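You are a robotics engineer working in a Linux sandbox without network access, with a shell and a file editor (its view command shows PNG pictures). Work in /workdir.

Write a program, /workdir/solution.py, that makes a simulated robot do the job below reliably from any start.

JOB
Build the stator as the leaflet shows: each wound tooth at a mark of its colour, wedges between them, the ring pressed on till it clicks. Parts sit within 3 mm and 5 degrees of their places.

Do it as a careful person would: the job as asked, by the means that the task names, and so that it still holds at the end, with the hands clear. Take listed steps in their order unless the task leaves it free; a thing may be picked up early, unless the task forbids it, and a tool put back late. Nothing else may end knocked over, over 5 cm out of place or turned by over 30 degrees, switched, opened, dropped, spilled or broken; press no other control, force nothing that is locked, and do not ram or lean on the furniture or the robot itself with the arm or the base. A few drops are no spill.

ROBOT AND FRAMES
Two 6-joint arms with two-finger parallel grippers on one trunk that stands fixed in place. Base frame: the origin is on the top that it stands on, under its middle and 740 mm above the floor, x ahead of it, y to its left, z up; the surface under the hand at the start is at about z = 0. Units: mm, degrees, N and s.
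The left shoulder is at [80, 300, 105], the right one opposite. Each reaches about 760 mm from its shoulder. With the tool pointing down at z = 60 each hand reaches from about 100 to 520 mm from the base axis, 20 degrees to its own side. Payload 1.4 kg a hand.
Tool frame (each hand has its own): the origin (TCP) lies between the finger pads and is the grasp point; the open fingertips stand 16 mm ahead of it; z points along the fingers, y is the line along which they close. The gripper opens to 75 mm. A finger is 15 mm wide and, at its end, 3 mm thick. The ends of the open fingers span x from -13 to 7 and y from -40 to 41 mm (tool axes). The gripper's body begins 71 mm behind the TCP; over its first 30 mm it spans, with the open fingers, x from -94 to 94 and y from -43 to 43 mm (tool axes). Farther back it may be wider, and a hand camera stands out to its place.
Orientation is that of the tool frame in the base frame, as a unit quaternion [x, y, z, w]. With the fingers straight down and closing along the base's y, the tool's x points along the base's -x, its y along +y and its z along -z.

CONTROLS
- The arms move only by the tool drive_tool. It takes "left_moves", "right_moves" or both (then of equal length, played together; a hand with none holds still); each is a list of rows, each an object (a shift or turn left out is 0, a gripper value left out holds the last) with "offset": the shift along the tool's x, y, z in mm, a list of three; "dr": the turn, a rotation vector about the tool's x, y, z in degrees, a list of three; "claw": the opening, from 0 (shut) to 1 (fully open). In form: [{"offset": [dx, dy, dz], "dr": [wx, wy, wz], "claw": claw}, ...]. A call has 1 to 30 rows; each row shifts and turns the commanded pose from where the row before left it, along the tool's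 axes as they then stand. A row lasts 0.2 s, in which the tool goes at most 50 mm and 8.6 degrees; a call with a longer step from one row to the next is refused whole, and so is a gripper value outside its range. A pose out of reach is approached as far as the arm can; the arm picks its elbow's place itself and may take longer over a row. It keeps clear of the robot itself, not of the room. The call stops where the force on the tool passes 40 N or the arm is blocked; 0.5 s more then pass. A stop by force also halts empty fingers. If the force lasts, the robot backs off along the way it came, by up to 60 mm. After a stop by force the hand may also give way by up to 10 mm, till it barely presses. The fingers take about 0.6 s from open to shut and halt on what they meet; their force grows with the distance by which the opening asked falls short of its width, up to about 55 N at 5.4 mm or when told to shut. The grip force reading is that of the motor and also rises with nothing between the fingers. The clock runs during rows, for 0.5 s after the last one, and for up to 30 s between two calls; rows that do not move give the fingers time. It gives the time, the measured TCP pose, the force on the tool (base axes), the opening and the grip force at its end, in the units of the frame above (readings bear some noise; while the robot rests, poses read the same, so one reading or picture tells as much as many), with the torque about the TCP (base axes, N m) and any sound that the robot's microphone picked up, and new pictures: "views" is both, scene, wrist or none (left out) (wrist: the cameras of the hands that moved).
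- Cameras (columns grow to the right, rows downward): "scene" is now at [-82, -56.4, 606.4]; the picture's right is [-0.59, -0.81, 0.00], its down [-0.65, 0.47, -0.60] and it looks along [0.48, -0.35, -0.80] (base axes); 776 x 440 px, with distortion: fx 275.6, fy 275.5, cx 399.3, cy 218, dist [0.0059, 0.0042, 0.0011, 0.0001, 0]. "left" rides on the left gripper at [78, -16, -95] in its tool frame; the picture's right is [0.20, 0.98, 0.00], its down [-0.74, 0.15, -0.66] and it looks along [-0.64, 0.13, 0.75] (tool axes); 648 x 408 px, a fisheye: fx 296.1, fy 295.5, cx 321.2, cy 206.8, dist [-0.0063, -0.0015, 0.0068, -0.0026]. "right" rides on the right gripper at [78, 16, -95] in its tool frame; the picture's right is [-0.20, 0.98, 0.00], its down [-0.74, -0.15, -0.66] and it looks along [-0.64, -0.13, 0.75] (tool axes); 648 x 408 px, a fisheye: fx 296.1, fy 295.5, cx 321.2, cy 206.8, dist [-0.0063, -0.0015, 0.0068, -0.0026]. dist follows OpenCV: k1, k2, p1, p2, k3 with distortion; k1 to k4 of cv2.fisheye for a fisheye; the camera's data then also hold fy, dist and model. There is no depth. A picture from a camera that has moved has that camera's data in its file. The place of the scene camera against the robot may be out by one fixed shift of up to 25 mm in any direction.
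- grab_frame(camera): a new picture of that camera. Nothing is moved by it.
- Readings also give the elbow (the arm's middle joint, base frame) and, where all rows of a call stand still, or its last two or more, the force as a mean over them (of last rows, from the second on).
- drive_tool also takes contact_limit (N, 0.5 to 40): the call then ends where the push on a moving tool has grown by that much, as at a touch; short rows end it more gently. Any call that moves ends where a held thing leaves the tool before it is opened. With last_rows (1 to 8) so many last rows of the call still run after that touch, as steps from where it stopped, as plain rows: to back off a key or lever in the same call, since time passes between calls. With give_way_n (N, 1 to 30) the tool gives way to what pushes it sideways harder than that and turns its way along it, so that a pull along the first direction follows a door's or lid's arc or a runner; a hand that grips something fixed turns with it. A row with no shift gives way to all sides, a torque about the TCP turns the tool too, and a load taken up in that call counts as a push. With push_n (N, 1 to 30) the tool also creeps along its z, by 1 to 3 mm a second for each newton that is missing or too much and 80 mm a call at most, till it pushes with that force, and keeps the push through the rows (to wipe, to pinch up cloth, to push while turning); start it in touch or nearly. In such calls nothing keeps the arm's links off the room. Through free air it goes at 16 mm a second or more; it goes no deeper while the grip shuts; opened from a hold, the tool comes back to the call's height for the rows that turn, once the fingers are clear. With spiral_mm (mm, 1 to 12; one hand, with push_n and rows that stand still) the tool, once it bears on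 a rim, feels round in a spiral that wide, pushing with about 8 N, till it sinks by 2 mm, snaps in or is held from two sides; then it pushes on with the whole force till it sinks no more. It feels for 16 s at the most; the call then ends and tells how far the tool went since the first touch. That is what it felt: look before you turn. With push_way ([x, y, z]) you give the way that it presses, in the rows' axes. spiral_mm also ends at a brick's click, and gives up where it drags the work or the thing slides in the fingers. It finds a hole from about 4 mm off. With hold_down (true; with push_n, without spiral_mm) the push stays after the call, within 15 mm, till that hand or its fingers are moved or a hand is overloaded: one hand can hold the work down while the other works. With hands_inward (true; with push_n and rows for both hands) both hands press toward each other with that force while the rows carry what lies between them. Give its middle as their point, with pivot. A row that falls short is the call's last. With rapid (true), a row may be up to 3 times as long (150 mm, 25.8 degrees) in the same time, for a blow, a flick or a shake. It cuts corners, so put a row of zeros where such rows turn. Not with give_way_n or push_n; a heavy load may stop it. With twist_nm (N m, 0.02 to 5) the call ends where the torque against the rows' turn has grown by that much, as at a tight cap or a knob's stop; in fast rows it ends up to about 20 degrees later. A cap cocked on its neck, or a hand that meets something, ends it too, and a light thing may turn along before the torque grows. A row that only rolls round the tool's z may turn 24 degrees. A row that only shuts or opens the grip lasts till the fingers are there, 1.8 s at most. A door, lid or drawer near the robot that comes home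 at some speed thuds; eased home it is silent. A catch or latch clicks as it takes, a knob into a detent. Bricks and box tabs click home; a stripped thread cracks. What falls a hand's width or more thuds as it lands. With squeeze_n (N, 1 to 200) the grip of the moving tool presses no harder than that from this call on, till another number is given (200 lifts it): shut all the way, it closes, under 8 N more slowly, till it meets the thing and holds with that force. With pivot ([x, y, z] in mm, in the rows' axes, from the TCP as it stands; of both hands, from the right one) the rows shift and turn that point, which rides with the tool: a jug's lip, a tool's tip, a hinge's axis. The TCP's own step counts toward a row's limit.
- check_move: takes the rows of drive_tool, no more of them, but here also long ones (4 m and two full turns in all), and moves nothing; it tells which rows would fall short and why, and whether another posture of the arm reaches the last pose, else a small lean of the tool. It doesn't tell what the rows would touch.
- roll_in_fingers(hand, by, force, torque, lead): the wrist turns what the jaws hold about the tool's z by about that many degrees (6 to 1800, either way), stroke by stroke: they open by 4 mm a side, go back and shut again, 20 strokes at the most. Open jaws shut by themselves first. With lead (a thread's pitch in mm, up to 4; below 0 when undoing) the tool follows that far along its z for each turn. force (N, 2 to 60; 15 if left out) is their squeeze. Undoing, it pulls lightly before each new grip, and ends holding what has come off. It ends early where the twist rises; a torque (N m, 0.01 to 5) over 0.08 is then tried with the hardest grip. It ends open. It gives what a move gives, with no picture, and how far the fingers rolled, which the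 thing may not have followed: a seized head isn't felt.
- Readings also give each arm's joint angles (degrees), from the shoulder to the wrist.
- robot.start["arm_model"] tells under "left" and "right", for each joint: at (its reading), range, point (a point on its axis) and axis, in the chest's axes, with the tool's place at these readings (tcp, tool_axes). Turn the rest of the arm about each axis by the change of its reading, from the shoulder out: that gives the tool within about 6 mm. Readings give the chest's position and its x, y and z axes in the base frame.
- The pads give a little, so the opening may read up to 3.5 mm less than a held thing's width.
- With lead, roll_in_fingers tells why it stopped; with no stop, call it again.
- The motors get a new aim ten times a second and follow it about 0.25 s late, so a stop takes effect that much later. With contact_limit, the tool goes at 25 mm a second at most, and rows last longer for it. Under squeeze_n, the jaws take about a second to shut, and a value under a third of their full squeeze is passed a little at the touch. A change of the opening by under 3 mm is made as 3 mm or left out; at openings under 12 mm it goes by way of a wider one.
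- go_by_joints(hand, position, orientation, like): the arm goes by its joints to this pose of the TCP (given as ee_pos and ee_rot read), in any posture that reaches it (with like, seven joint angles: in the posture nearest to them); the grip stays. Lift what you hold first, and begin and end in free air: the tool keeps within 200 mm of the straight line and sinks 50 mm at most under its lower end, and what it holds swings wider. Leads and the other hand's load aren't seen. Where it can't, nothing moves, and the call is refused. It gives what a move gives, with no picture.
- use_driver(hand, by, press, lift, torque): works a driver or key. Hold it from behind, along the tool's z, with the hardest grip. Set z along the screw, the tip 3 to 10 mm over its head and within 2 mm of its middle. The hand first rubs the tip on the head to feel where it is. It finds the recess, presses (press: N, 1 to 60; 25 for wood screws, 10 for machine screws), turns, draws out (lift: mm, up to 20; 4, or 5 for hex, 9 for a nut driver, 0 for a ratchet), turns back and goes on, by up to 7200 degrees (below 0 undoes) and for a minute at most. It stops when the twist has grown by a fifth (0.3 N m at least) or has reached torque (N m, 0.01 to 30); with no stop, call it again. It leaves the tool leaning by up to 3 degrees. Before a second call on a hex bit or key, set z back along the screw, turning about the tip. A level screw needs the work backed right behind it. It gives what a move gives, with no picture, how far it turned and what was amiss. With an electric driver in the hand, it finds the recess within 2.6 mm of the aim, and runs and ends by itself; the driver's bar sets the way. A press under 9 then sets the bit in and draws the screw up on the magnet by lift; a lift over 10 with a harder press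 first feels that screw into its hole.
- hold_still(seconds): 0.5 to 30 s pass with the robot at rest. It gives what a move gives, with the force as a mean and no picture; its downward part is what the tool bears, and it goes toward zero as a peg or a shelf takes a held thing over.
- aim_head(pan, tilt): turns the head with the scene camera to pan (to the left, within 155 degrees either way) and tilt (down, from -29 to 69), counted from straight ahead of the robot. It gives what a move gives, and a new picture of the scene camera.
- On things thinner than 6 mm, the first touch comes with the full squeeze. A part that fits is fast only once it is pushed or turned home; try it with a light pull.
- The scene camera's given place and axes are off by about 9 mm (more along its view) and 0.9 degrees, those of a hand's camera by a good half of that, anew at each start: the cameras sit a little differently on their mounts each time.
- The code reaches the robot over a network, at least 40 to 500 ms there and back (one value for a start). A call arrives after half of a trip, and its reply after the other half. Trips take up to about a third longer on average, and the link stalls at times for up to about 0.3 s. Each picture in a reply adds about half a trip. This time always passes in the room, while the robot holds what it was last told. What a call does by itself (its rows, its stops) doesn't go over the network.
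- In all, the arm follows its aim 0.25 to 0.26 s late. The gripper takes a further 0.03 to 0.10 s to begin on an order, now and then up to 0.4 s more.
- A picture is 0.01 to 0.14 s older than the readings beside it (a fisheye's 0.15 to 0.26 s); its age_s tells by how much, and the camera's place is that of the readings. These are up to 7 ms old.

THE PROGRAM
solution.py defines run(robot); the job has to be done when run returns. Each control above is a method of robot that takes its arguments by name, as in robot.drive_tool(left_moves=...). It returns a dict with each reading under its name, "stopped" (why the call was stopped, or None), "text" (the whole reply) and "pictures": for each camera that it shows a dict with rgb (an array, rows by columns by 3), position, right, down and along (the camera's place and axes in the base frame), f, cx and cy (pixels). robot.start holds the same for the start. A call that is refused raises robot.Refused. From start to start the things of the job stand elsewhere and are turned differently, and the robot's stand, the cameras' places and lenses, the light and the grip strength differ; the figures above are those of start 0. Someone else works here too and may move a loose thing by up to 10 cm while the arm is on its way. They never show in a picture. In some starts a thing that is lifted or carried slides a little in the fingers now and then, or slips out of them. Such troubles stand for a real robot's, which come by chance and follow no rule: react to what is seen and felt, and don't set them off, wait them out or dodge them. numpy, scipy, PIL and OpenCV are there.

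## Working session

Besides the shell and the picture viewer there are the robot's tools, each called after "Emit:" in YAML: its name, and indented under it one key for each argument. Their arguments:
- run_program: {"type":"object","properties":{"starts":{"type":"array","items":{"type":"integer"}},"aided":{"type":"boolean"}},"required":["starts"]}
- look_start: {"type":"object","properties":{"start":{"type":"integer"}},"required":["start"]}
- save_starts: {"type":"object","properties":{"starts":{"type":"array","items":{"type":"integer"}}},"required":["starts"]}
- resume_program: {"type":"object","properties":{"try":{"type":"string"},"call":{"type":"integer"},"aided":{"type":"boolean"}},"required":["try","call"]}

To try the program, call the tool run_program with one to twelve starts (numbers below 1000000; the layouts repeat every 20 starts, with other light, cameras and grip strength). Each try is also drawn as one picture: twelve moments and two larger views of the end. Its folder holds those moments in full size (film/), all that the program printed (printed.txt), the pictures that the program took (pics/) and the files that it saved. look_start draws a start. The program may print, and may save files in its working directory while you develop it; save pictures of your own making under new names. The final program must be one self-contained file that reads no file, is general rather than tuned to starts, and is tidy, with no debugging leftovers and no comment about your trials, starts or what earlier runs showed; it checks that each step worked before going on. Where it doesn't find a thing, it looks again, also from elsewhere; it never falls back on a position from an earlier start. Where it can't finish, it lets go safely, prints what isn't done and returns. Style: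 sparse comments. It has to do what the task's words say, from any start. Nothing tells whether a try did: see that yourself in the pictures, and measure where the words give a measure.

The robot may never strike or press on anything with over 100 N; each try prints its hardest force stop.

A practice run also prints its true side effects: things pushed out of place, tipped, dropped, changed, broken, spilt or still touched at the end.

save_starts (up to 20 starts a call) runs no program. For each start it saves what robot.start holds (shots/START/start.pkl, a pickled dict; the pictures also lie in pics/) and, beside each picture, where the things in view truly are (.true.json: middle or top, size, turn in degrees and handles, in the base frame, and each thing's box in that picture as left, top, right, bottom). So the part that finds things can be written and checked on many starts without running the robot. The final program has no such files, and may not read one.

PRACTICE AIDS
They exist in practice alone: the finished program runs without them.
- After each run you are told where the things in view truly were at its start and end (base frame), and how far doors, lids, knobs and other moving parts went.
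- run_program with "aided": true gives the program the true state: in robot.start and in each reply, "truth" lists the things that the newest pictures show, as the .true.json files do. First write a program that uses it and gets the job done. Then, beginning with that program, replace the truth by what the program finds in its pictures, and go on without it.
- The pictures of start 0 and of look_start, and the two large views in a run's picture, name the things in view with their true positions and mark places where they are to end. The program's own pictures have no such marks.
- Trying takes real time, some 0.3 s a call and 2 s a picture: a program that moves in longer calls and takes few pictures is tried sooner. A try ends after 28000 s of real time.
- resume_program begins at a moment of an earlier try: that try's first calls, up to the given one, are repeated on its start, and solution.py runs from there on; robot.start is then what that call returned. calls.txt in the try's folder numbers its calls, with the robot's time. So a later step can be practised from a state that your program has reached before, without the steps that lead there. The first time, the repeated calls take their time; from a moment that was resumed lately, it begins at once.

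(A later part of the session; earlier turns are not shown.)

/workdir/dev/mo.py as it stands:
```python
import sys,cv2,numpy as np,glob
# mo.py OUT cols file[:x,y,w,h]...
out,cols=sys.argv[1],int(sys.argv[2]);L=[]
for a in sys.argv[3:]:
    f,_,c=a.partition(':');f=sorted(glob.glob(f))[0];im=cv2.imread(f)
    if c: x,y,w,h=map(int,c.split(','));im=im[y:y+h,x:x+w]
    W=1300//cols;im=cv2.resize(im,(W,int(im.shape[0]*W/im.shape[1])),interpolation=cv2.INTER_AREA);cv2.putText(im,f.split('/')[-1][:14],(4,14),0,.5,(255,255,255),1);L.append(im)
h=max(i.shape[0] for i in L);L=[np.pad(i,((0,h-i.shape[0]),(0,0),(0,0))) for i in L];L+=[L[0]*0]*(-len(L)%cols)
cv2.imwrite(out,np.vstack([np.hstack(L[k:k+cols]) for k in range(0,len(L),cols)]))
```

```bash
cd /workdir; sed -n 470,612p src/g_job.py; cat src/f_plan.py
```

```text
    def insert(self, arm, seat):
        arm.hold = placing(arm, seat.kind, arm.hold, self.housing @ seat.pose)[1]
        entry = Entry(self, arm, seat, self.housing)
        for each in self.arms:
            each.heard = ''
        arm.travel(entry.aim(entry.top))
        for entry.aside in (0, 0, 0, 1.2, -1.2, -2.4, 2.4):
            entry.sight()
            if {WEDGES: entry.wedge, RINGS: entry.ring}.get(seat.kind, entry.tooth)():
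                break
            entry.slide(entry.top, entry.nose()[0], 15)
        else:
            raise Trouble(f'the {seat.kind.name} does not go in')
        self.release(arm, 6 if seat.kind is RINGS else 9)
        seat.filled, self.reviewed = True, False
        if seat.kind is WEDGES:
            self.centre(arm, seat)
        elif seat.kind is not RINGS:
            self.confirm(arm, seat)

    def release(self, arm, wider):
        arm.held = None
        if arm.bears():
            arm.move([arm.q])
        arm.grip(arm.width + wider)
        arm.slide(arm.pose @ shift(z=-25), pivot=TIP)
        arm.rise()

    # ------------------------------------------------------------ checking

    def glance(self, arm):
        """A picture whose camera is placed against the housing, and the housing's pose as the arm sees it."""
        view = arm.look()
        fit = self.fit_housing(view)
        if fit.score > 0.5:
            self.frame.learn(arm, view, fit)
        housing = fit.pose if fit.score > 0.4 else self.housing
        view.camera = inv(housing) @ view.camera
        note('glance', view, fit)
        return view, housing

    def overlook(self, arm, seat):
        """A glance at a seat from close by and from the side."""
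        crown = apply(self.housing @ seat.pose, seat.kind.crown)
        broadside = (bearing(crown - self.housing[:3, 3]) - bearing(crown - arm.base)) % 180 - 90
        self.use(arm).travel(self.viewpoint(arm, crown, broadside, 50), 60)
        return self.glance(arm)

    def handy(self, seat):
        return self.nearest((self.housing @ seat.pose)[:3, 3])

    def examine(self, seat, views):
        """The pose of a part against its seat, or None, and whether that is sure. The first view shows it best."""
        shape, others = seat.kind.shape, [(HOUSING, np.eye(4))] + self.stator(np.eye(4), seat)
        if len(views) > 1:
            spread, reaches, bias = (4, 1.5, 4, 2, 5, 3), (8, 5, 3, 2), 1.4
        elif seat.kind is WEDGES:  # one picture cannot tell its height or lean from its play
            spread, reaches, bias = (4, 1.5, 0.3, 0.3, 0.3, 3), (5, 3, 2), 1.4
        else:
            spread, reaches, bias = (1.5, 1.5, 5, 1.5, 1.5, 3), (5, 3, 2), 1.15
        seated = Fit([(view, shape) for view in views], seat.pose, spread, others, reaches)
        fit = likeliest(views[0], shape, seated, [seat.pose @ error for error in ASTRAY], others, bias)
        note('confirm', views, [seated, fit], fit, seat, self)
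        if fit.score < 0.36:
            return None, False
        error, sharp = inv(seat.pose) @ fit.pose, fit is seated and np.linalg.inv(fit.information)[0, 0] < 0.3
        return error, sharp or error[2, 3] > 8 or not (seat.kind is WEDGES or seat.missed(error))

    def confirm(self, arm, seat):
        """Sees that a part has gone home, and pushes it down if it has not."""
        for _ in range(4):
            view, housing = self.glance(arm)
            error, sure = self.examine(seat, [view])
            if not sure:
                view, housing = self.overlook(arm, seat)
                error, _ = self.examine(seat, [view])
            if error is not None and moved(error, seat.kind.crown)[2] > 2.5:
                self.push_down(arm, housing, seat, error)
            elif error is None or seat.missed(error):
                seat.filled = False
                raise Trouble(f'the {seat.kind.name} is not in its place')
            else:
                return housing, error
        raise Trouble(f'the {seat.kind.name} does not go home')

    def centre(self, arm, seat):
        """Sees that a wedge, which has play, stands in the middle of its slot."""
        for window in np.linspace(1.4, 2.6, 8):
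            housing, error = self.confirm(arm, seat)
            if abs(moved(error, WEDGES.crown)[0]) < window:
                return
            if arm is self.handy(seat):
                Entry(self, arm, seat, housing).recentre(error)
            else:
                arm = self.handy(seat)
                self.overlook(arm, seat)

    def errors(self):
        """Each part's pose against its seat, as seen from all sides."""
        wedges = sorted(self.steps[3], key=lambda seat: self.handy(seat).parked)
        views, errors = {seat: self.overlook(self.handy(seat), seat)[0] for seat in wedges}, {}
        for seat in itertools.chain(*self.steps[:4]):
            wedges.sort(key=lambda wedge: apart(wedge.pose, seat.pose))
            errors[seat], _ = self.examine(seat, [views[wedge] for wedge in wedges])
        return errors

    def review(self):
        """Goes over the whole stator, since a wedge that moves shifts the teeth that hold its neighbours."""
        for rounds_left, window in zip(range(6, -1, -1), np.linspace(1.9, 2.7, 7)):
            if self.reviewed:
                return
            errors = self.errors()
            self.faults = [seat for seat, error in errors.items() if error is None or seat.amiss(error, window)]
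            note('review', [(bearing(seat.pose[:, 0]), errors[seat]) for seat in self.faults], self)
            self.reviewed = not (self.faults and rounds_left)
            for seat in [] if self.reviewed else self.faults:
                self.mend(self.handy(seat), seat, errors[seat])

    def mend(self, arm, seat, error):
        _, housing = self.overlook(arm, seat)
        if error is None or seat.missed(error):
            self.confirm(arm, seat)
        elif seat.kind is not WEDGES or moved(error, WEDGES.crown)[2] > 1.3:
            self.push_down(arm, housing, seat, error)
        else:
            Entry(self, arm, seat, housing).recentre(error)

    def push_down(self, arm, housing, seat, error):
        M, height = housing @ seat.pose @ error, moved(error, seat.kind.crown)[2]
        spot = shift(*apply(M, seat.kind.crown)) @ turn('z', bearing(M[:, 0]))
        ways = fingering(arm, [spot @ turn('z', yaw) for yaw in range(0, 360, 45)])
        if not ways:
            raise Trouble('a part is out of reach')
        tool = ways[0][1]
        arm.grip(0)
        arm.slide(shift(z=max(0, spot[2, 3] + 12 - arm.lowest(arm.pose)[2])) @ arm.pose, pivot=TIP)
        arm.slide(shift(z=20) @ tool, pivot=TIP)
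        arm.slide(shift(z=5) @ tool, 10, TIP)
        arm.settle(shift(z=5) @ tool, TIP, 1.5)
        home = arm.joints(shift(z=-height) @ tool)
        for force in (0, 10, 0):
            press([arm], [home], force)
            note('pushed', height, (apply(tool, TIP) - apply(arm.pose, TIP)), arm.reply[arm.hand + '_ft_force'])


# ---------------------------------------------------------------- planning

PAD = shift(3, 0, -10)  # from the middle of the pads to the TCP
POLE = np.array([-10.0, 0])
POSTS = np.array([POLE, BASE['left'][:2], BASE['right'][:2]])
FEET = [(Shape([(arc(radius, range(0, 360, 30), (0, height)), NONE)]), shift(*spot))
        for spot, radius, height in zip([POLE, *POSTS], (62, 42, 44, 44), (50, 110, 60, 60))]
RELAY = 16  # the cost of putting a part down on the way


class Seat:
    """A place in the housing's frame."""

    def __init__(self, kind, pose):
        self.kind, self.pose, self.filled = kind, pose, False

    def amiss(self, error, window):
        """Whether a part that stands so against it is too far off. A tooth has no play in its slot."""
        miss = moved(error, self.kind.shape.middle)
        if self.kind is WEDGES:
            return max(np.linalg.norm(miss), 0.6 * tilt(error)) > window
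        return miss[2] > window or self.missed(error)

    def missed(self, error):
        """Whether a part that stands so against it is beside it altogether."""
        return np.hypot(*moved(error, self.kind.shape.middle)[:2]) > (14 if self.kind is WEDGES else 9)


class Pick:
    """One way to take a part; hold is the part's pose in the tool frame once the fingers have squared it."""

    def __init__(self, kind, cost, arm, tool, hold, opening, width, final):
        self.cost, self.arm, self.tool, self.hold = cost, arm, tool, hold
        self.opening, self.width, self.final = opening, width, final
        self.middle, self.way_out = apply(hold, kind.shape.middle), []

    def like(self, other, within=12):
        return (other is not None and self.arm is other.arm and twist(self.tool, other.tool) < within
                and np.linalg.norm(self.middle - other.middle) < 2 * within)


def arm_clear(arm, q, obstacles):
    balls = bulk(arm.hand, q + arm.offsets)[:9]
    lowest = balls[:, 2].min()
    return (lowest > 50 and room(balls, obstacles if lowest < CLEAR + 35 else arm.screens, 50) > 45
            and room(apply(arm.pose_at(q), PALM), arm.screens) > 0)


def crowding(arm, M):
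    """How far the gripper reaches into the space round the arm's base or the camera's pole."""
    base, pole = distance_matrix([arm.base[:2], POLE], apply(M, hand_points(50))[:, :2]).min(1)
    return max(0, 62 - base, 25 - pole)


def strain(q):
    return max(0, abs(q[5]) - 104) / 2 + max(0, abs(q[5]) - 112) * 2 + max(0, 50 - q[2]) / 5


def end_on(part, tool):
    """By how many degrees the hand's camera looks too nearly along the part to measure it well."""
    return max(0, 32 - np.degrees(np.arccos(min(1, abs(part.pose[:3, 2] @ tool[:3, :3] @ (0.63, 0, -0.77))))))


def picks(arms, part, obstacles, plain=False):
    """Ways to take a part, cheapest first."""
    upright, lies = part.kind.upright(part.pose, 0.7), abs(part.pose[2, 2]) < 0.7
    swings = {0: 0, 10: 2, 20: 4, 30: 6, 42: 8} if upright else {50: 0, 56: 3, 62: 8, 90: 0}
    swings, skews = ({min(swings): 0}, (0, 5, -5)) if plain else (swings, (0, 5, -5, 10, -10, 15, -15))
    reach = part.kind.shape.radius + 170
    near = [(shape, M) for shape, M in obstacles + FEET if apart(M, part.pose) < shape.radius + reach]
    found, floor, pose = [], part.heights[0], part.pose
    if part.flat:  # both fingertips have to reach the ground
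        pose, skews = pose @ turn('z', np.degrees(np.arctan(-pose[2, 0] / pose[2, 1]))), (0,)
    grips = [grip for grip in part.kind.grips if grip[-1] or not (plain and upright)]
    for twin, (frame, width, cost, final), flip, swing in itertools.product(
            part.kind.twins, grips, (0, 180), sorted({*swings, *(-swing for swing in swings)})):
        pads = pose @ twin @ frame @ turn('z', flip) @ turn('y', swing) @ DOWN
        if pads[2, 2] > (-0.7 if lies else -0.5):
            continue
        points = hand_points(width + 15)
        pads = shift(z=max(0, floor + 1.5 - apply(pads @ PAD, points[:50])[:, 2].min())) @ pads
        for arm in arms:
            for skew in skews:
                tool = pads @ turn('x', skew) @ PAD
                q = arm.solve(tool)
                if q is None or crowding(arm, tool) > 30 or apply(tool, PALM)[:, 2].min() < floor + 8:
                    continue
                gap = min(room(apply(tool @ shift(z=-back), points), near) for back in (0, 20, 40))
                if gap > -5 and arm_clear(arm, q, obstacles):
                    total = (cost + swings[abs(swing)] + abs(skew) / 3 + skew ** 2 / 25 + strain(q)
                             + max(0, 5 - gap) ** 2 / 3 + crowding(arm, tool) + end_on(part, pads) * 12 / width)
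                    found.append(Pick(part.kind, total, arm, tool, inv(pads @ PAD) @ pose, width + 15 + abs(skew) / 3,
                                      width, final and abs(swing) < part.kind.swing))
                    roomy = np.linalg.norm(tool[:2, 3] - arm.base[:2]) > 160 and not crowding(arm, tool @ shift(z=-30))
                    if gap > 5 and roomy:
                        break
    return sorted(found, key=lambda pick: pick.cost)


def way_out(pick, part, away, obstacles):
    """Joint readings that lift a gripped part clear, aslant along away if there is room."""
    arm, load = pick.arm, apply(pick.hold, part.kind.shape.corners)
    points, low = np.vstack([load, hand_points(pick.width)]), apply(inv(pick.tool), arm.lowest(pick.tool, load))
    for slope, side in itertools.product((1.2, 0.6), (0, 35, -35)) if away.any() else ():
        step = apply(turn('z', side), slope * away) + (0, 0, 1)
        poses = [shift(*step * height + (0, 0, 10)) @ pick.tool for height in (0, 12, 24, 36, 48, 60)]
        path = [arm.joints(M, apply(M, low)) for M in poses]
        if min(room(apply(arm.pose_at(q), points), obstacles) for q in path[1:]) > 7:
            return path + arm.climb(arm.pose_at(path[-1]), load)
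    return arm.climb(pick.tool, load)


def placing(arm, kind, hold, place):
    """The cheapest way to bring a held part into a place in the housing: its cost and the hold to go by."""
    best = np.inf, hold
    for twin in kind.equals:
        goal = shift(z=kind.mouth - apply(place, kind.nose)[2]) @ place
        tool = goal @ inv(hold @ twin)
        leant = arm.leaning(tool, 14, apply(goal, kind.nose)) if tool[2, 2] < -0.5 else None
        if leant is not None:
            lean = tilt(leant @ inv(tool))
            cost = (lean / 2 + max(0, lean - 4) ** 2 / 1.5 + strain(arm.solve(leant)) + crowding(arm, leant)
                    + max(0, np.linalg.norm(tool[:2, 3] - arm.base[:2]) - 470) / 4)
            if cost < best[0]:
                best = cost, hold @ twin
    return best


def fingering(arm, frames):
    """Ways to press the shut fingertips on the origin of one of the frames, as cost and pose, cheapest first."""
    found = []
    for frame in frames:
        M = arm.leaning(shift(z=20) @ frame @ DOWN @ shift(*-TIP), 40, frame[:3, 3] + (0, 0, 20))
        q = None if M is None else arm.solve(shift(z=-20) @ M)
        if q is not None and arm.allows(q + arm.bend(q, 20)):
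            found.append((tilt(M @ DOWN) ** 2 / 80 + strain(q) + np.abs(arm.bend(q, 5)[3:]).sum(), arm.pose_at(q)))
    return sorted(found, key=lambda each: each[0])


def stances(arms, ring, obstacles):
    """Ways for both hands to press on opposite points of the ring with the arms well apart, best first."""
    found, fingers = [], finger_points(0)
    for angle in range(30, 151, 15):
        ways = []
        for arm, side in zip(arms, (angle, angle + 180)):
            frames = [shift(*ring[:3, 3]) @ turn('z', side) @ shift(81.5, 0, 15) @ turn('y', lean) @ turn('z', yaw)
                      for lean in (0, 10, 20) for yaw in (60, 90, 120, -60, -90, -120)]
            ways.append([(cost + (8 - room(apply(M, fingers), obstacles, 8)) ** 2 / 3, M, bulk(arm.hand, arm.solve(M)))
                         for cost, M in fingering(arm, frames)])
        pairs = [(a[0] + b[0] + max(0, 160 - distance_matrix(a[2], b[2]).min()) ** 2 / 60, a[1], b[1])
                 for a, b in itertools.product(*ways)]
        found += sorted(pairs, key=lambda each: each[0])[:1]
    return [poses for _, *poses in sorted(found, key=lambda each: each[0])]
```

```bash
cd /workdir; ls runs/071_start1058/pics/*.png | sort -V | xargs -n1 basename | sed 's/.png//' | tr '\n' ' ' | cut -c1-2600; echo; cat runs/071_start1058/pics/445_right.json 2>/dev/null | head -c 600
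```

```text
000_left 000_right 000_scene 002_left 004_left 006_left 010_right 012_right 014_right 017_scene 019_right 022_right 024_right 028_left 031_left 033_left 036_scene 041_right 045_right 054_right 061_right 069_right 073_right 082_scene 085_right 094_right 098_right 103_right 107_right 110_right 113_right 117_right 121_right 132_right 140_right 143_right 152_right 160_right 168_right 175_right 182_right 185_right 193_right 199_right 207_right 210_right 219_right 227_right 238_right 241_right 249_right 255_right 265_right 268_right 277_right 280_right 287_right 290_right 299_right 303_right 309_right 311_right 318_right 324_right 333_right 335_right 341_right 344_right 355_right 367_right 369_right 378_right 380_right 394_right 396_right 403_right 406_right 414_right 416_right 423_right 425_right 437_right 439_right 447_right 450_right 462_right 464_right 466_right 473_right 481_right 493_right 501_right 503_right 515_right 518_right 522_right 524_right 532_right 538_right 543_right 547_right 553_right 561_right 567_right 575_right 589_right 595_right 603_right 605_right 610_right 617_right 626_right 628_right 636_right 639_right 646_right 648_right 655_right 658_right 669_right 673_right 683_right 690_right 696_right 698_right 702_right 711_right 724_right 727_right 734_right 736_right 742_right 745_right 751_right 755_right 763_right 769_right 777_right 784_scene 786_right 788_right 790_right 840_scene 842_right 844_right 846_right 849_right 852_right 860_right 862_right 875_right 898_right 911_right 957_scene 959_right 961_right 963_right 979_right 1042_scene 1044_right 1046_right 1048_right 1061_right 1107_scene 1109_right 1111_right 1113_right 1120_right 1139_scene 1141_right 1143_right 1145_right 1161_left 1171_left 1176_left 1184_left 1195_right 1199_right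 1202_right 1209_right 1211_right 1224_right 1226_right 1241_right 1244_right 1261_right 1264_right 1270_right 1272_right 1278_right 1283_right 1296_right 1298_right 1306_right 1312_scene 1314_right 1316_right 1318_right 1320_right 1327_right 1329_right 1339_right 1341_right 1348_right 1352_right 1363_right 1366_right 1374_right 1378_right 1383_right 1389_right 1395_right 1398_right 1407_right 1413_scene 1415_right 1417_right 1419_right 1422_right 1430_right 1433_right 1442_right 1445_right 1455_right 1458_right 1469_right 1471_right 1477_right 1481_right 1486_right 1489_right 1493_right 1497_right 1504_right 1510_scene 1512_right 1514_right 1516_right 1519_right 1528_right 1530_right 1537_right 1542_right 1547_right 1549_right 1554_right 1557_right 1562_right 1570_right 1574_right 1576_right 1587_rig
```

```bash
cd /workdir; P=runs/071_start1058/pics; args=""; for n in 425 439 447 450 462 464 466 473 481 493 501 503 515 518 522 524 532 538 543 547 553 561 567 575 589 595 603 605 610 617; do args="$args $P/${n}_right.png:130,0,400,330"; done; python dev/mo.py /tmp/m.png 6 $args; args=""; for n in 626 628 636 639 646 648 655 658 669 673 683 690 696 698 702 711 724 727 734 736 742 745 751 755 763 769 777 786 788 790; do args="$args $P/${n}_right.png:130,0,400,330"; done; python dev/mo.py /tmp/m2.png 6 $args; head -c 1500 runs/071_start1058/calls.txt; sed -n 440,450p runs/071_start1058/calls.txt
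```

```text
1 1.2 s drive_tool
2 1.3 s grab_frame
3 2.5 s drive_tool
4 2.6 s grab_frame
5 3.8 s drive_tool
6 3.9 s grab_frame
7 7.7 s drive_tool
8 8.9 s drive_tool
9 9.0 s grab_frame
10 10.2 s drive_tool
11 10.3 s grab_frame
12 11.5 s drive_tool
13 11.6 s grab_frame
14 14.8 s drive_tool
15 15.0 s grab_frame
16 18.5 s drive_tool
17 18.6 s grab_frame
18 21.5 s drive_tool
19 21.6 s grab_frame
20 24.5 s drive_tool
21 24.6 s grab_frame
22 28.8 s drive_tool
23 33.7 s drive_tool
24 33.8 s grab_frame
25 36.8 s drive_tool
26 36.9 s grab_frame
27 39.8 s drive_tool
28 40.0 s grab_frame
29 44.5 s drive_tool
30 44.6 s grab_frame
31 51.1 s check_move
32 51.3 s check_move
33 55.5 s drive_tool
34 55.7 s grab_frame
35 63.5 s check_move
36 64.6 s drive_tool
37 64.7 s grab_frame
38 72.0 s check_move
39 72.8 s drive_tool
40 74.1 s drive_tool
41 75.6 s drive_tool
42 77.3 s drive_tool
43 79.3 s drive_tool
44 79.5 s grab_frame
45 81.9 s drive_tool
46 82.7 s drive_tool
47 84.0 s drive_tool
48 84.9 s drive_tool
49 85.8 s drive_tool
50 85.9 s grab_frame
51 88.4 s drive_tool
52 89.3 s drive_tool
53 91.2 s drive_tool
54 92.3 s drive_tool
55 93.5 s drive_tool
56 93.7 s grab_frame
57 95.9 s check_move
58 99.6 s drive_tool
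59 99.7 s grab_frame
60 107.6 s drive_tool
61 109.0 s drive_tool
62 110.5 s drive_tool
63 112.7 s drive_tool
64 114.3 s hold_still
65 118.8 s drive_tool
66 118.9 s grab_frame
67 130.6 s drive_tool
68 130.7 s grab_frame
69 136.4 s drive_tool
70 137.8 s drive_tool
71 139.4 s drive_tool
72 141.0 s driv440 647.0 s drive_tool
441 648.0 s drive_tool
442 649.6 s drive_tool
443 650.9 s drive_tool
444 652.3 s drive_tool
445 653.5 s drive_tool
446 655.1 s hold_still
447 659.4 s drive_tool
448 659.5 s grab_frame
449 660.7 s drive_tool
450 661.6 s drive_tool
```

View /tmp/m.png

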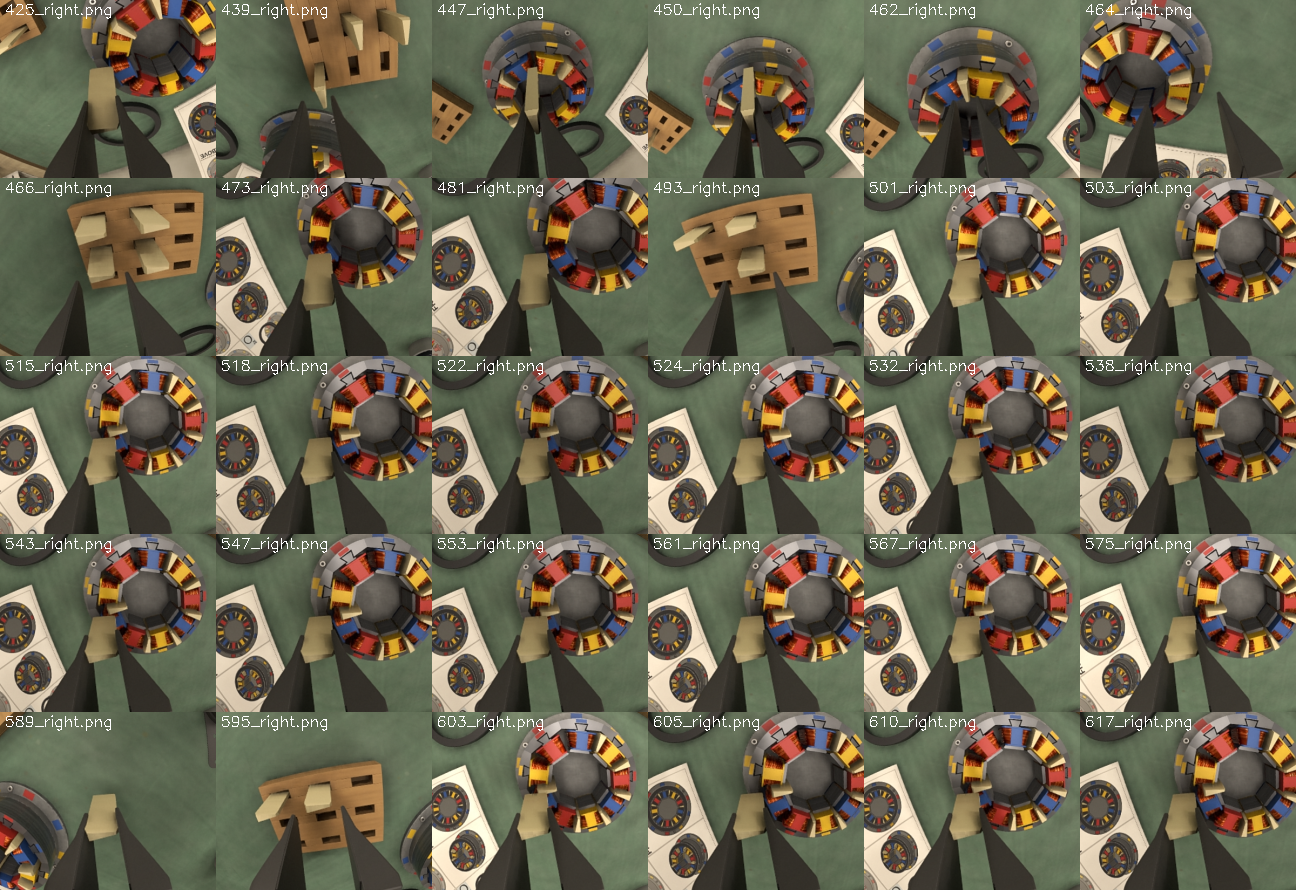

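View /tmp/m2.png

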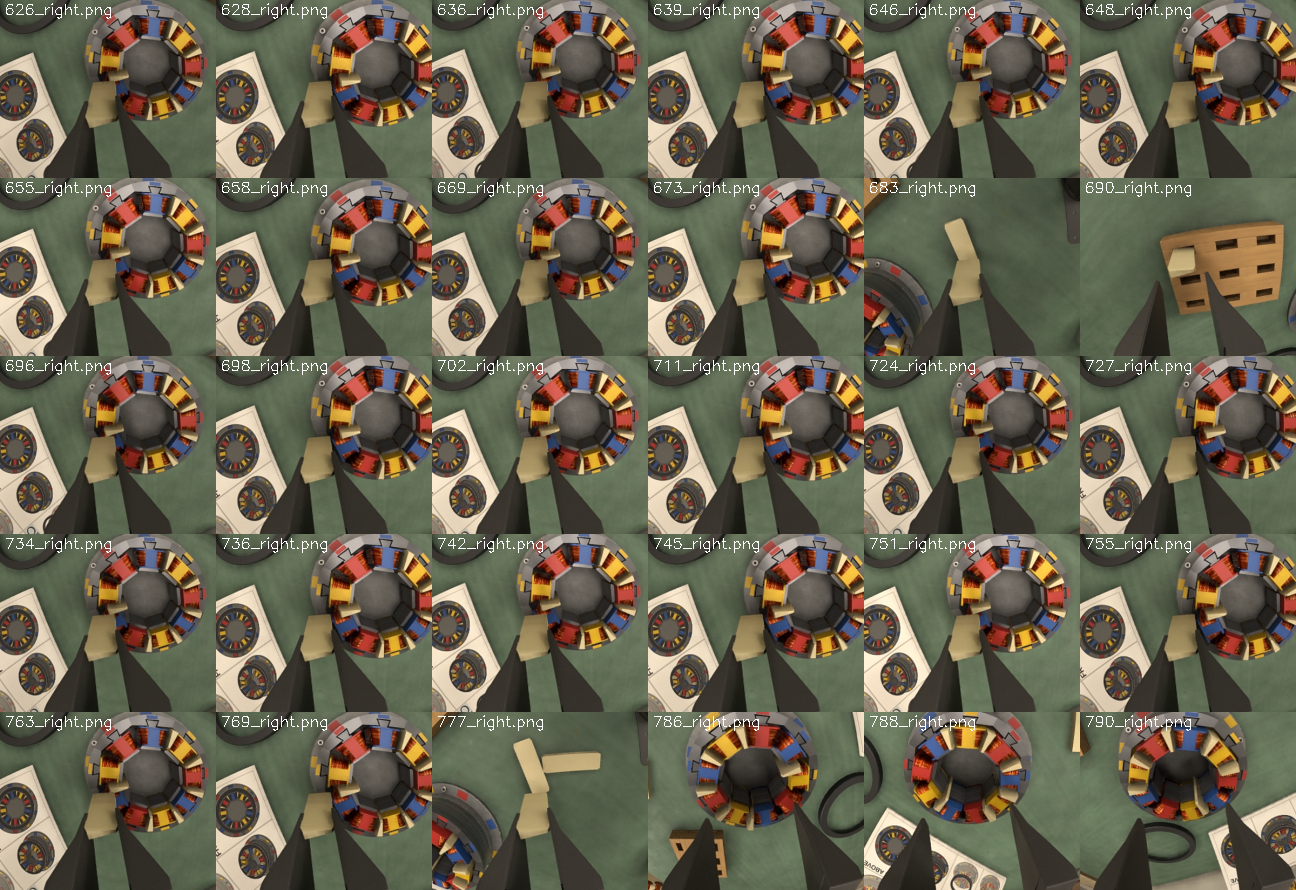

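```bash
cd /workdir; grep -n "hold_still" -B32 -A32 src/d_arm.py; ls src dev | tr '\n' ' '; cat dev/build.py; grep -n "grab_frame" runs/071_start1058/calls.txt | awk 'NR>=86 && NR<=100'; python - <<'E'
import glob,re
L=sorted(glob.glob('runs/071_start1058/pics/*.png'),key=lambda f:int(f.split('/')[-1].split('_')[0]))
L=[f for f in L if not f.split('/')[-1].startswith('000')]
G=[l.split()[0] for l in open('runs/071_start1058/calls.txt') if 'grab_frame' in l or 'aim_head' in l]
print(len(L),len(G),[(g,f.split('/')[-1]) for g,f in zip(G,L) if 420<int(g)<470])
E
```

```text
163-        return [self.joints(shift(z=max(0, self.clear - low[2])) @ M, low) for M, low in zip(poses, lows)]
164-
165-    def leeway(self, q):
166-        return room(bulk(self.hand, q + self.offsets), self.screens, 60)
167-
168-    def rows(self, path, speed=45, swing=8.3):
169-        """Rows along a path of joint readings, each led by the play of the joints that move."""
170-        rows, q, lag, way = [], self.q, self.lag, np.zeros(6)
171-        for goal in path:
172-            moving = np.abs(goal - q) > 0.03
173-            start, way = q + lag, np.where(moving, np.sign(goal - q), way)
174-            q, lag = goal, np.where(moving, PLAY * way, np.clip(lag, -PLAY, PLAY))
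175-            for n in itertools.count(1):
176-                poses = [forward(self.hand, start + (q + lag - start) * k / n) for k in range(n + 1)]
177-                steps = np.array([to_vector(inv(A) @ B) for A, B in zip(poses, poses[1:])])
178-                if (np.linalg.norm(steps.reshape(n, 2, 3), axis=2) < [speed, swing]).all():
179-                    break
180-            rows += [{'offset': step[:3].tolist(), 'dr': step[3:].tolist()} for step in steps]
181-        return rows, q + lag, way
182-
183-    def possible(self, path):
184-        """Whether the robot's own body leaves the path free."""
185-        reply = self.robot.check_move(**{self.hand + '_moves': self.rows(path, 250, 60)[0][:30]})
186-        note('check', reply['text'][:150])
187-        return 'fall short' not in reply['text']
188-
189-    def drive(self, rows, **options):
190-        try:
191-            self.read(self.robot.drive_tool(**{self.hand + '_moves': rows}, **options))
192-        except self.robot.Refused as refusal:
193-            raise Trouble(f'a move was refused: {refusal}') from refusal
194-        if self.held and (self.width < self.span - 6 or 'left the tool' in self.reply['text']):
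195:            self.read(self.robot.hold_still(seconds=1))  # the fingers may catch it again
196-            name, self.span, self.lag = self.held.kind.name, self.width, np.zeros(6)
197-            if self.width > 3:
198-                raise Trouble(f'the {name} has shifted in the fingers')
199-            self.held = None
200-            raise Trouble(f'the {name} has slipped out')
201-        return not self.reply['stopped'] and 'out of reach' not in self.reply['text']
202-
203-    def move(self, path, opening=None, speed=45, **options):
204-        self.parked = self.aloft = False
205-        for _ in range(3):
206-            rows, aim, way = self.rows(path, speed)
207-            if opening is not None:
208-                rows[0]['claw'] = opening / 75
209-            before = path[-2] if len(path) > 1 else self.q
210-            done = all(self.drive(rows[k:k + 30], **options) for k in range(0, len(rows), 30))
211-            followed = way * (self.q - before) > 0.05
212-            free = np.where(followed, PLAY * way, np.clip(aim - self.q, -PLAY, PLAY))
213-            self.lag = (aim - self.q if self.bears() else free) * done
214-            if 'joint 4 at its end' not in self.reply['text']:
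215-                break
216-            self.jump(np.minimum(self.q, HIGHEST - 1))  # the command has run ahead of the wrist
217-            self.steepest = max(self.steepest - 0.5, 85.4)
218-            path = path[np.linalg.norm(np.array(path) - self.q, axis=1).argmin():]
219-        return done
220-
221-    def jump(self, q):
222-        """Goes to a posture whatever the last command was."""
223-        M, angles = forward(self.hand, q), self.reply[self.hand + '_joint angles']
224-        try:
225-            self.read(self.robot.go_by_joints(hand=self.hand, position=M[:3, 3].tolist(), like=angles,
226-                                              orientation=Rotation.from_matrix(M[:3, :3]).as_quat().tolist()))
227-            self.lag = q - self.q
dev: RES __pycache__ a.png b.png ba.py base.py build.py dbg.py dr.sh dry.py e.py ed.py fake.py final.py fitfinger.py h.pkl ins.py kin0.py layouts.pkl lg.sh lm.py lv.sh m.py m0.png m12.png m16.png m4.png m8.png mm.py mo.py models0.py mont.py mount.pkl mount.py p1.py p2.py p3.py p4.py p5.py plot.py r1.py res.py ringdet.py self.pkl sol.py sol_old.py t.pkl t.py t1.py t2.py t3.py t4.py t5.py t6.py t7.py t8.py t_1038.py t_1038b.py t_c.py t_c2.py t_flip.py t_flip2.py t_leaf.py t_mem.py t_mv.py t_mv1.py t_mv2.py t_mv3.py t_mv4.py t_r.py t_ref.py t_scene.py t_self.py t_self2.py t_w.py t_w2.py t_w3.py t_wall.py t_wall2.py tv.pkl u.py vis.py w1.pkl w1.py wr.py wr2.py x_1005.py x_1038.py x_1038b.py x_cap.py x_drop.py x_drop2.py x_drop3.py x_few.py x_fric.py x_ins.py x_near.py x_pitch.py x_press.py x_ring.py x_self.py x_servo.py x_shove.py x_t.py x_wdrop.py  src: a_geom.py b_shapes.py c_vision.py d_arm.py e_find.py f_plan.py g_job.py import sys,glob
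parts=[open(f).read() for f in sorted(glob.glob('/workdir/src/[a-z]_*.py'))]
src=''.join(parts)
open('/workdir/dev/sol.py','w').write(src)
for e in sys.argv[1:]: src+='\n\n'+open(f'/workdir/dev/{e}.py').read()
open('/workdir/solution.py','w').write(src)
compile(src,'solution.py','exec')
429:429 636.7 s grab_frame
437:437 643.4 s grab_frame
448:448 659.5 s grab_frame
456:456 670.6 s grab_frame
458:458 672.8 s grab_frame
469:469 684.0 s grab_frame
472:472 686.6 s grab_frame
476:476 691.6 s grab_frame
478:478 693.7 s grab_frame
486:486 702.2 s grab_frame
492:492 707.3 s grab_frame
497:497 712.8 s grab_frame
501:501 716.4 s grab_frame
506:506 722.1 s grab_frame
514:514 729.6 s grab_frame
392 392 [('422', '466_right.png'), ('429', '473_right.png'), ('437', '481_right.png'), ('448', '493_right.png'), ('456', '501_right.png'), ('458', '503_right.png'), ('469', '515_right.png')]
```

```bash
cd /workdir; for f in $(ls -t src/x_* dev/x_* 2>/dev/null | head -4); do echo "== $f"; cat $f; done; for f in $(ls src/*dbg* dev/*dbg* 2>/dev/null); do echo "== $f"; grep -n "def \|state" $f | head -40; done; ls runs | grep -E "^0(6[5-9]|70)"
```

```text
== dev/x_drop3.py
_take=Job.take
RNG=np.random.default_rng()
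def take(self,part,seat,seats):
    arm,goal=_take(self,part,seat,seats)
    n=sum(s.filled for st in self.steps for s in st)
    if isinstance(goal,Seat) and n in WHEN:
        WHEN.clear();arm.hold=placing(arm,goal.kind,arm.hold,self.housing@goal.pose)[1];e=Entry(self,arm,goal,self.housing)
        e.aside=RNG.uniform(-25,25);arm.travel(e.aim(e.top,RNG.uniform(-85,-15)))
        arm.held=None;arm.grip(60);log('DROP %d at %s'%(n,f1(arm.pose[:3,3]-self.housing[:3,3])));raise Trouble('dropped')
    return arm,goal
Job.take=take
_insert=Job.insert
def insert(self,arm,seat):
    _insert(self,arm,seat)
    n=sum(s.filled for st in self.steps for s in st)
    if n in ALARM: ALARM.clear();seat.filled=False;log('DROP false alarm %d'%n);raise Trouble('false alarm')
Job.insert=insert;ALARM=set()
def build(self):
    n=int(RNG.choice([1,2,4]));WHEN.add(n);ALARM.add(int(RNG.choice([k for k in range(1,n//3*3+4) if k not in(n,n+1)])))
    self.persist(self.prepare, lambda: self.prepared, True)
    seats=list(itertools.chain(*self.steps))
    self.persist(self.advance, lambda: sum(s.filled for s in seats), n//3*3+3)
Job.build=build;WHEN=set();PATIENCE=7
== dev/x_1038b.py
def run(robot):
    ROB[0]=rb=Tap(robot)
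    try:
        st=dict(rb.start);st['pictures']={h:rb.grab_frame(camera=h)['pictures'][h] for h in('left','right')};rb.start=st
        job=Job(rb)
        for arm in job.arms: arm.learn_mount();arm.park()
        H=shift(434.5,-145.3)@turn('z',-15);job.frame=Frame(job.arms,H)
        seats=[s for step in job.steps[:3] for s in step]
        last=min(seats,key=lambda s:np.linalg.norm((job.housing@s.pose)[:2,3]-(376,-150)))
        for s in seats: s.filled=s is not last
        W=Shape(housing_solids()+[(apply(s.pose,c),m) for s in seats if s.filled for c,m in tooth_solids(s.kind.shape.keys[0])],COLOURS)
        for arm in job.arms[::-1]:
            job.use(arm)
            for roll in(-70,0,70):
                arm.travel(job.viewpoint(arm,apply(job.housing,(0,0,40)),roll,150),75);v=arm.look()
                g=match(v,W,[job.housing],60,[])[0][1];g=Fit([(v,W)],g,(20,20,20,3,3,5),[],(16,10,6,4,3,2)).pose
                f=Fit([(v,HOUSING)],g,(20,20,20,3,3,5),job.stator(g),(6,4,3,2));log('acq %s %.2f %s'%(arm.hand,f.score,f1(to_vector(f.pose))))
                if f.score>.4: job.frame.learn(arm,v,f)
        log(f1(job.frame.state))
        tooth=Entry.tooth
        def wrong(self):
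            Entry.tooth=tooth
            self.settle(100,-22,1.5,5);self.slide(RIM+20,-22,15);self.settle(RIM+20,-22,1);self.slide(self.deepest(),-22,6);self.nose();log('WRONG');return True
        Entry.tooth=wrong
        job.persist(job.advance,lambda:int(last.filled),1)
        note('end',job)
    except Exception: log(_tb.format_exc());print('crash')
== dev/x_1038.py
def run(robot):
    ROB[0]=rb=Tap(robot)
    try:
        st=dict(rb.start);st['pictures']={h:rb.grab_frame(camera=h)['pictures'][h] for h in('left','right')};rb.start=st
        job=Job(rb)
        for arm in job.arms: arm.learn_mount();arm.park()
        H=shift(434.5,-145.3)@turn('z',-15);job.frame=Frame(job.arms,H)
        seats=[s for step in job.steps[:3] for s in step]
        last=min(seats,key=lambda s:np.linalg.norm((job.housing@s.pose)[:2,3]-(376,-150)))
        for s in seats: s.filled=s is not last
        W=Shape(housing_solids()+[(apply(s.pose,c),m) for s in seats if s.filled for c,m in tooth_solids(s.kind.shape.keys[0])],COLOURS)
        for arm in job.arms[::-1]:
            job.use(arm)
            for roll in(-70,0,70):
                arm.travel(job.viewpoint(arm,apply(job.housing,(0,0,40)),roll,150),75);v=arm.look()
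                g=match(v,W,[job.housing],60,[])[0][1];g=Fit([(v,W)],g,(20,20,20,3,3,5),[],(16,10,6,4,3,2)).pose
                f=Fit([(v,HOUSING)],g,(20,20,20,3,3,5),job.stator(g),(6,4,3,2));log('acq %s %.2f %s'%(arm.hand,f.score,f1(to_vector(f.pose))))
                if f.score>.4: job.frame.learn(arm,v,f)
        log(f1(job.frame.state))
        sight=Job.sight
        def sight2(self,arm):
            H=sight(self,arm);t=near(rb,arm.pose@arm.hold,'blue')
            own=apply(inv(H@last.pose)@arm.pose@arm.hold,(0,0,34))
            true=apply(inv(shift(434.5,-145.3)@turn('z',-175)@shift(58.2,0,8)),t['centre'])
            log('      own %s true %s yaw %s tilt %s rot %s q %s'%(f1(own),f1(true),t['yaw'],t['tilt'],f1(to_vector(inv(H@last.pose)@arm.pose@arm.hold)[3:]),f1(arm.q)))
            keep('x',arm.look(),housing=self.housing,H=H,tool=arm.pose,hold=arm.hold,width=arm.width,mount=arm.mount,seat=last.pose)
            return H
        Job.sight=sight2
        job.persist(job.advance,lambda:int(last.filled),1)
        note('end',job)
    except Exception: log(_tb.format_exc());print('crash')
== dev/x_1005.py
def run(robot):
    ROB[0]=Tap(robot);rb=ROB[0]
    st=dict(rb.start);st['pictures']={h:rb.grab_frame(camera=h)['pictures'][h] for h in('left','right')};rb.start=st
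    job=Job(rb)
    for step in job.steps[:4]:
        for s in step: s.filled=True
    job.pockets=[]
    global Job_
    try:
        job.prepare();job.survey(RINGS);job.build();note('end',job)
    except Exception: log(_tb.format_exc());print('crash')
== dev/dbg.py
4:def log(o):
8:    def __init__(s,robot):
10:    def __getattr__(s,name):
12:        def g(**k):
20:def keep(name,view,**data):
23:def paint(view,bodies,others=(),sc=2):
31:def snap(name,view,bodies,others=()):
33:def near(robot,M,word=''):
37:def truer(rb,t):
41:def f1(v): return '['+' '.join('%.1f'%x for x in np.ravel(v))+']'
42:def judge(job):
56:def note(tag,*a):
127:def save(job):
129:    _pk.dump(dict(state=job.frame.state,cov=job.frame.covariance,rack=job.rack,free=np.packbits(job.free),mat=np.packbits(job.mat),heading=job.heading,screens=[M for _,M in job.screens],votes=job.votes,pockets=job.pockets,
131:      arms=[(a.mount,a.aloft,a.parked,a.lag) for a in job.arms]),open('state_%d.pkl'%ROB[0].n,'wb'))
132:def restore(robot,path):
137:    job=Job(robot);job.frame=Frame(job.arms,np.eye(4));job.frame.state,job.frame.covariance=d['state'],d['cov']
138:    for k,(a,v) in enumerate(zip(job.arms,d['arms'])): a.mount,a.aloft,a.parked,a.lag=v;a.aloft=a.aloft is True or a.parked;a.offsets=d['state'][6*k:6*k+6]
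151:def run(robot):
065_start1038
066_start1038
067_start402
067_start403
067_start406
067_start408
067_start410
067_start411
067_start414
067_start417
068_start1038
069_start1038
070_start421
070_start427
070_start432
070_start438
```

```bash
cd /workdir; sed -n 228,335p src/d_arm.py; sed -n 120,175p dev/dbg.py; grep -n "crown\|^RINGS\|^WEDGES" src/b_shapes.py src/e_find.py; grep -n "tag=='confirm'\|tag=='ring'" -A6 dev/dbg.py | cut -c1-260; cat dev/x_wdrop.py; cat dev/RES; ls runs/067_start402 | grep state | sort -V | tr '\n' ' '; cat dev/ed.py
```

```text
        except self.robot.Refused:
            self.lag = np.zeros(6)
        note('jump', q, self.lag)

    def travel(self, M, opening=None):
        for _ in range(2):
            if self.move(self.route(M), opening):
                return
            if self.reply['stopped']:
                self.knocks += 1
                break
        raise Trouble('the way is blocked')

    def slide(self, M, speed=25, pivot=None, **options):
        return self.move(self.line(self.pose, M, pivot), speed=speed, **options)

    def settle(self, M, point=(0, 0, 0), within=1.0, height=3.0):
        """Works against the joints' friction until a point of the tool is where it would be at M.

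        Returns whether the tool hangs free."""
        for _ in range(6):
            miss, q = apply(M, point) - apply(self.pose, point), self.joints(M, apply(M, point))
            if self.bears():
                break
            if np.hypot(*miss[:2]) > 3 or abs(miss[2]) > height or twist(self.pose, self.pose_at(q)) > 1.2:
                done = self.move([np.where(np.abs(q - self.q) > 0.15, q, self.q)])
            elif np.hypot(*miss[:2]) > within:  # yaw and elbow stick least
                axes = np.eye(6)[[0, 2]]
                J = np.array([apply(self.pose_at(self.q + axis), point) - apply(self.pose, point) for axis in axes])
                done = self.move([self.q + 0.8 * np.linalg.solve(J[:, :2].T, miss[:2]) @ axes])
            else:
                break
            if not done:
                break
        note('settled', _, apply(self.pose, point) - apply(M, point), self.reply[self.hand + '_ft_force'])
        return not self.bears()

    def bears(self):
        """Whether the tool presses down or sideways by more than the joints' friction accounts for."""
        x, y, z = self.reply[self.hand + '_ft_force']
        return max(z, np.hypot(x, y) - 4) > 6 + 1000 / np.linalg.norm(self.pose[:2, 3] - self.base[:2])

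    def touch_down(self, M, ground, speed):
        """Goes down past M till the fingertips touch; returns how much higher than reckoned the ground lies."""
        self.slide(M, speed)
        press([self], [self.joints(shift(z=ground - self.lowest(M)[2] - 4) @ M)], 4)
        height = self.lowest(self.pose)[2] - ground
        note('table', height, self.reply[self.hand + '_ft_force'])
        if height > 9:
            raise Trouble('a finger has landed on something')
        return height

    def rise(self):
        for _ in range(3):
            try:
                path = self.climb(self.pose)
            except Trouble:  # a joint is at its end
                path = [np.clip(self.q - (0, 6, 0, 0, 0, 0), LOWEST + 3, HIGHEST - 3)]
            if path:
                self.move(path)

    def withdraw(self, q):
        """Goes to a high posture, drawing back before it turns."""
        for attempt in range(3):
            if not self.aloft:
                self.rise()
            if attempt == 2:
                self.jump(drawn_back(self.q, self.q))
            self.aloft = self.move([q] if self.aloft else [drawn_back(self.q, q), q])
            if self.aloft:
                return
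        raise Trouble(f'the {self.hand} arm cannot withdraw')

    def park(self):
        if not self.parked:
            self.withdraw(PARKED)
            self.parked = True

    def grip(self, opening, force=200):
        self.drive([{'offset': [0, 0, 0], 'claw': min(1.0, opening / 75)}], squeeze_n=force)

    def look(self):
        picture = self.robot.grab_frame(camera=self.hand)['pictures'][self.hand]
        return View(picture, self.pose @ self.mount, [(fingers_shape(self.width), inv(self.mount))])

    def learn_mount(self):
        """Finds the fingers in the hand's own pictures."""
        sights = []
        for opening in (15, 41, 75):
            self.grip(opening)
            picture = self.robot.grab_frame(camera=self.hand)['pictures'][self.hand]
            sights.append((View(picture, np.eye(4)), fingers_shape(self.width, DARK)))
        guesses = [inv(self.mount) @ shift(*d) for d in ((0, 0, 0), (7, 0, -7), (-7, 0, 7), (0, 7, 0), (0, -7, 0))]
        fit = max((Fit(sights, guess, (5, 5, 5, 0.4, 0.4, 0.4), reaches=(16, 12, 8, 5, 3, 2)) for guess in guesses),
                  key=lambda each: each.score)
        note('mount', fit.score, to_vector(self.mount @ fit.pose))
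        if fit.score > 0.4:
            self.mount = inv(fit.pose)
        return fit.score > 0.4


def press(arms, postures, force):
    """Presses down with the fingertips, which bear on the work in these postures."""
    plans = [arm.rows([q + arm.bend(q, force)], 6, 2) for arm, q in zip(arms, postures)]
    count = max(len(plan[0]) for plan in plans) + 2
    moves = {arm.hand + '_moves': (plan[0] + still(count))[:count] for arm, plan in zip(arms, plans)}
    reply = arms[0].robot.drive_tool(**moves)
    for arm, plan in zip(arms, plans):
            tau=-(np.degrees(J[:,:3])@np.array(r[x.hand+'_ft_force'])/1000+J[:,3:]@np.array(r[x.hand+'_ft_torque']))
            o+='\n      lag %s tau %s'%(f1(x.lag),np.array2string(tau,precision=2))
    elif tag=='end':
        job,=a
        if job.frame: rb.grab_frame(camera='scene');o='filled %s clicked %s t %.0f '%([sum(s.filled for s in st) for st in job.steps],job.clicked,rb.t)+judge(job)
    else: o=' '.join(f1(x) if isinstance(x,(np.ndarray,list)) and len(x) and not isinstance(x[0],str) else '%.2f'%x if isinstance(x,float) else str(x) for x in a)
    log('#%d s%d %.0fs %s %s'%(rb.n,_K[0],_tm.time()-T0,tag,o))
def save(job):
    K=TEETH+[WEDGES,RINGS]
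    _pk.dump(dict(state=job.frame.state,cov=job.frame.covariance,rack=job.rack,free=np.packbits(job.free),mat=np.packbits(job.mat),heading=job.heading,screens=[M for _,M in job.screens],votes=job.votes,pockets=job.pockets,
      loose=[(K.index(p.kind),p.pose,p.pocket) for p in job.loose],filled=[[s.filled for s in st] for st in job.steps],mishaps=job.mishaps,
      arms=[(a.mount,a.aloft,a.parked,a.lag) for a in job.arms]),open('state_%d.pkl'%ROB[0].n,'wb'))
def restore(robot,path):
    K=TEETH+[WEDGES,RINGS];d=_pk.load(open(path,'rb'))
    st=dict(robot.start);pics={}
    for h in('left','right'): pics[h]=robot.grab_frame(camera=h)['pictures'][h]
    st['pictures']=pics;robot.start=st
    job=Job(robot);job.frame=Frame(job.arms,np.eye(4));job.frame.state,job.frame.covariance=d['state'],d['cov']
    for k,(a,v) in enumerate(zip(job.arms,d['arms'])): a.mount,a.aloft,a.parked,a.lag=v;a.aloft=a.aloft is True or a.parked;a.offsets=d['state'][6*k:6*k+6]
    job.votes=d.get('votes',0);job.rack,job.pockets=d['rack'],d['pockets'];job.prepared=True;pass
    job.free=d['free'] if d['free'].ndim==2 else np.unpackbits(d['free'])[:GROUND[...,0].size].reshape(GROUND.shape[:2])>0
    job.mat=np.unpackbits(d['mat'])[:GROUND[...,0].size].reshape(GROUND.shape[:2])>0 if 'mat' in d else job.free;job.heading=d.get('heading',None if job.rack is None else job.rack[:3,0])
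    job.screens=job.arms[0].screens=job.arms[1].screens=list(zip((WALL,LEAFLET),d.get('screens') or [longest_side(GROUND[job.mat],range(-70,71))[1],d['leaflet']]))
    job.loose=[Part(K[k],M,p) for k,M,p in d['loose']]
    for st,f in zip(job.steps,d['filled']):
        for s,x in zip(st,f): s.filled=x
    job.mishaps=d.get('mishaps',[])
    for p in job.loose:
        if p.pocket is not None: p.pocket=next(q for q in job.pockets if np.allclose(q,p.pocket))
    return job
_run=run
def run(robot):
    ROB[0]=Tap(robot)
    try: _run(ROB[0])
    except Exception: log(_tb.format_exc());print('crash')
src/b_shapes.py:146:        self.droop, self.crisp, self.crown = droop, crisp, np.array([3, 0, shape.corners[:, 2].max()])
src/b_shapes.py:199:WEDGES = Kind('wedge', WEDGE, [(shift(0, 0, 60) @ turn('z', 90), 24.6, 0, True), (shift(0, 0, 60), 8, 3, True)],
src/b_shapes.py:202:RINGS = Kind('ring', RING, [(shift(81.3, 0, 12) @ turn('z', 90), 16, 0, True)], [np.eye(4)],
91:    elif tag=='confirm':
92-        views,fits,b,seat,job=a;view=views[0];I=np.eye(4);e=inv(seat.pose)@b.pose
93-        o='%s%.0f %.2f %s at %s'%(seat.kind.name[0],bearing(seat.pose[:,0]),view.hs,' '.join('%.0f'%(100*f.score) for f in fits),f1(np.r_[moved(e,seat.kind.shape.middle),to_vector(e)[3:]] if len(views)>1 else to_vector(e)))
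94-        if len(views)==1: snap(tag,view,[(seat.kind.shape,b.pose),(HOUSING,I)],job.stator(I,seat));keep(tag,view,housing=I,seat=seat.pose,filled=[[s.filled for s in st] for st in job.steps]);save(job)
95-        else: tag='multi'
96-        t=near(rb,job.housing@seat.pose,seat.kind.name.split()[0])
97-        if t and np.linalg.norm(np.array(t['centre'][:2])-(job.housing@seat.pose)[:2,3])<22: o+=' TRUE r %.1f'%truer(rb,t)+' z %s dyaw %.0f tilt %s'%(t['centre'][2],(t['yaw']-bearing((job.housing@seat.pose)[:,0])+180)%360-180,t['tilt'])
--
107:    elif tag=='ring':
108-        view,H,ring,seat,job=a;o='%.2f %.2f at %s dH %s'%(H.score,ring.score,f1(to_vector(inv(H.pose@seat.pose)@ring.pose)),f1(to_vector(inv(job.housing)@H.pose)[:3]));snap(tag,view,[(RING,ring.pose),(HOUSING,H.pose)],job.stator(H.pose,seat));keep(tag,view
109-    elif tag in('survey','search'):
110-        job,view=a;o=' '.join('%s%s%s'%(p.kind.name[:3],f1(p.middle[:2]),'' if tilt(p.pose)<30 else 'L') for p in job.loose if p.pocket is None)+' rack %s'%(job.rack is not None and f1(job.rack[:2,3]))+(' screens '+' '.join(f1(to_vector(M)[[0,1,5]]) for _,
111-        snap(tag,view,[b for b in job.bodies() if b[0] is not WALL]);keep(tag,view,housing=job.housing,filled=[[s.filled for s in st] for st in job.steps],pockets=job.pockets);save(job)
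112-    elif tag=='trouble':
113-        t,job=a;o=str(t)+' @'+' '.join(f1(x.pose[:3,3]) for x in job.arms if not x.parked)
_take=Job.take
def take(self,part,seat,seats):
    racked=part.pocket is not None
    arm,goal=_take(self,part,seat,seats)
    n=9-len(self.pockets)
    if racked and part.kind is WEDGES and n in (2,5,8):
        k=int(abs(self.housing[0,3])*10)%3
        share=[0,0.12,0.35][(n//3+k)%3]
        if share: arm.slide(shift(*(self.housing[:2,3]-arm.pose[:2,3])*share)@arm.pose)
        arm.held=None;arm.grip(60);log('DROP %d share %.2f at %s'%(n,share,f1(arm.pose[:3,3])));raise Trouble('dropped')
    return arm,goal
Job.take=take
/workdir/runs/062_start358/state_95.pkl
state_30.pkl state_47.pkl state_63.pkl state_65.pkl state_108.pkl state_149.pkl def sub(f,a,b,n=1):
    p='/workdir/src/'+f;s=open(p).read();assert s.count(a)>=1,(f,a[:70]);open(p,'w').write(s.replace(a,b) if n==0 else s.replace(a,b,n))
def dsub(a,b):
    p='/workdir/dev/dbg.py';s=open(p).read();assert a in s,a[:70];open(p,'w').write(s.replace(a,b))
g='g_job.py'
A,B,C,D,E,F,G=['/workdir/src/'+n+'.py' for n in('a_geom','b_shapes','c_vision','d_arm','e_find','f_plan','g_job')]
def S(f,a,b):
    s=open(f).read();assert s.count(a)==1,(f,a,s.count(a));open(f,'w').write(s.replace(a,b))
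def between(f,a,b,new):
    s=open(f).read();i=s.index(a);j=s.index(b,i);open(f,'w').write(s[:i]+new+s[j:])
```

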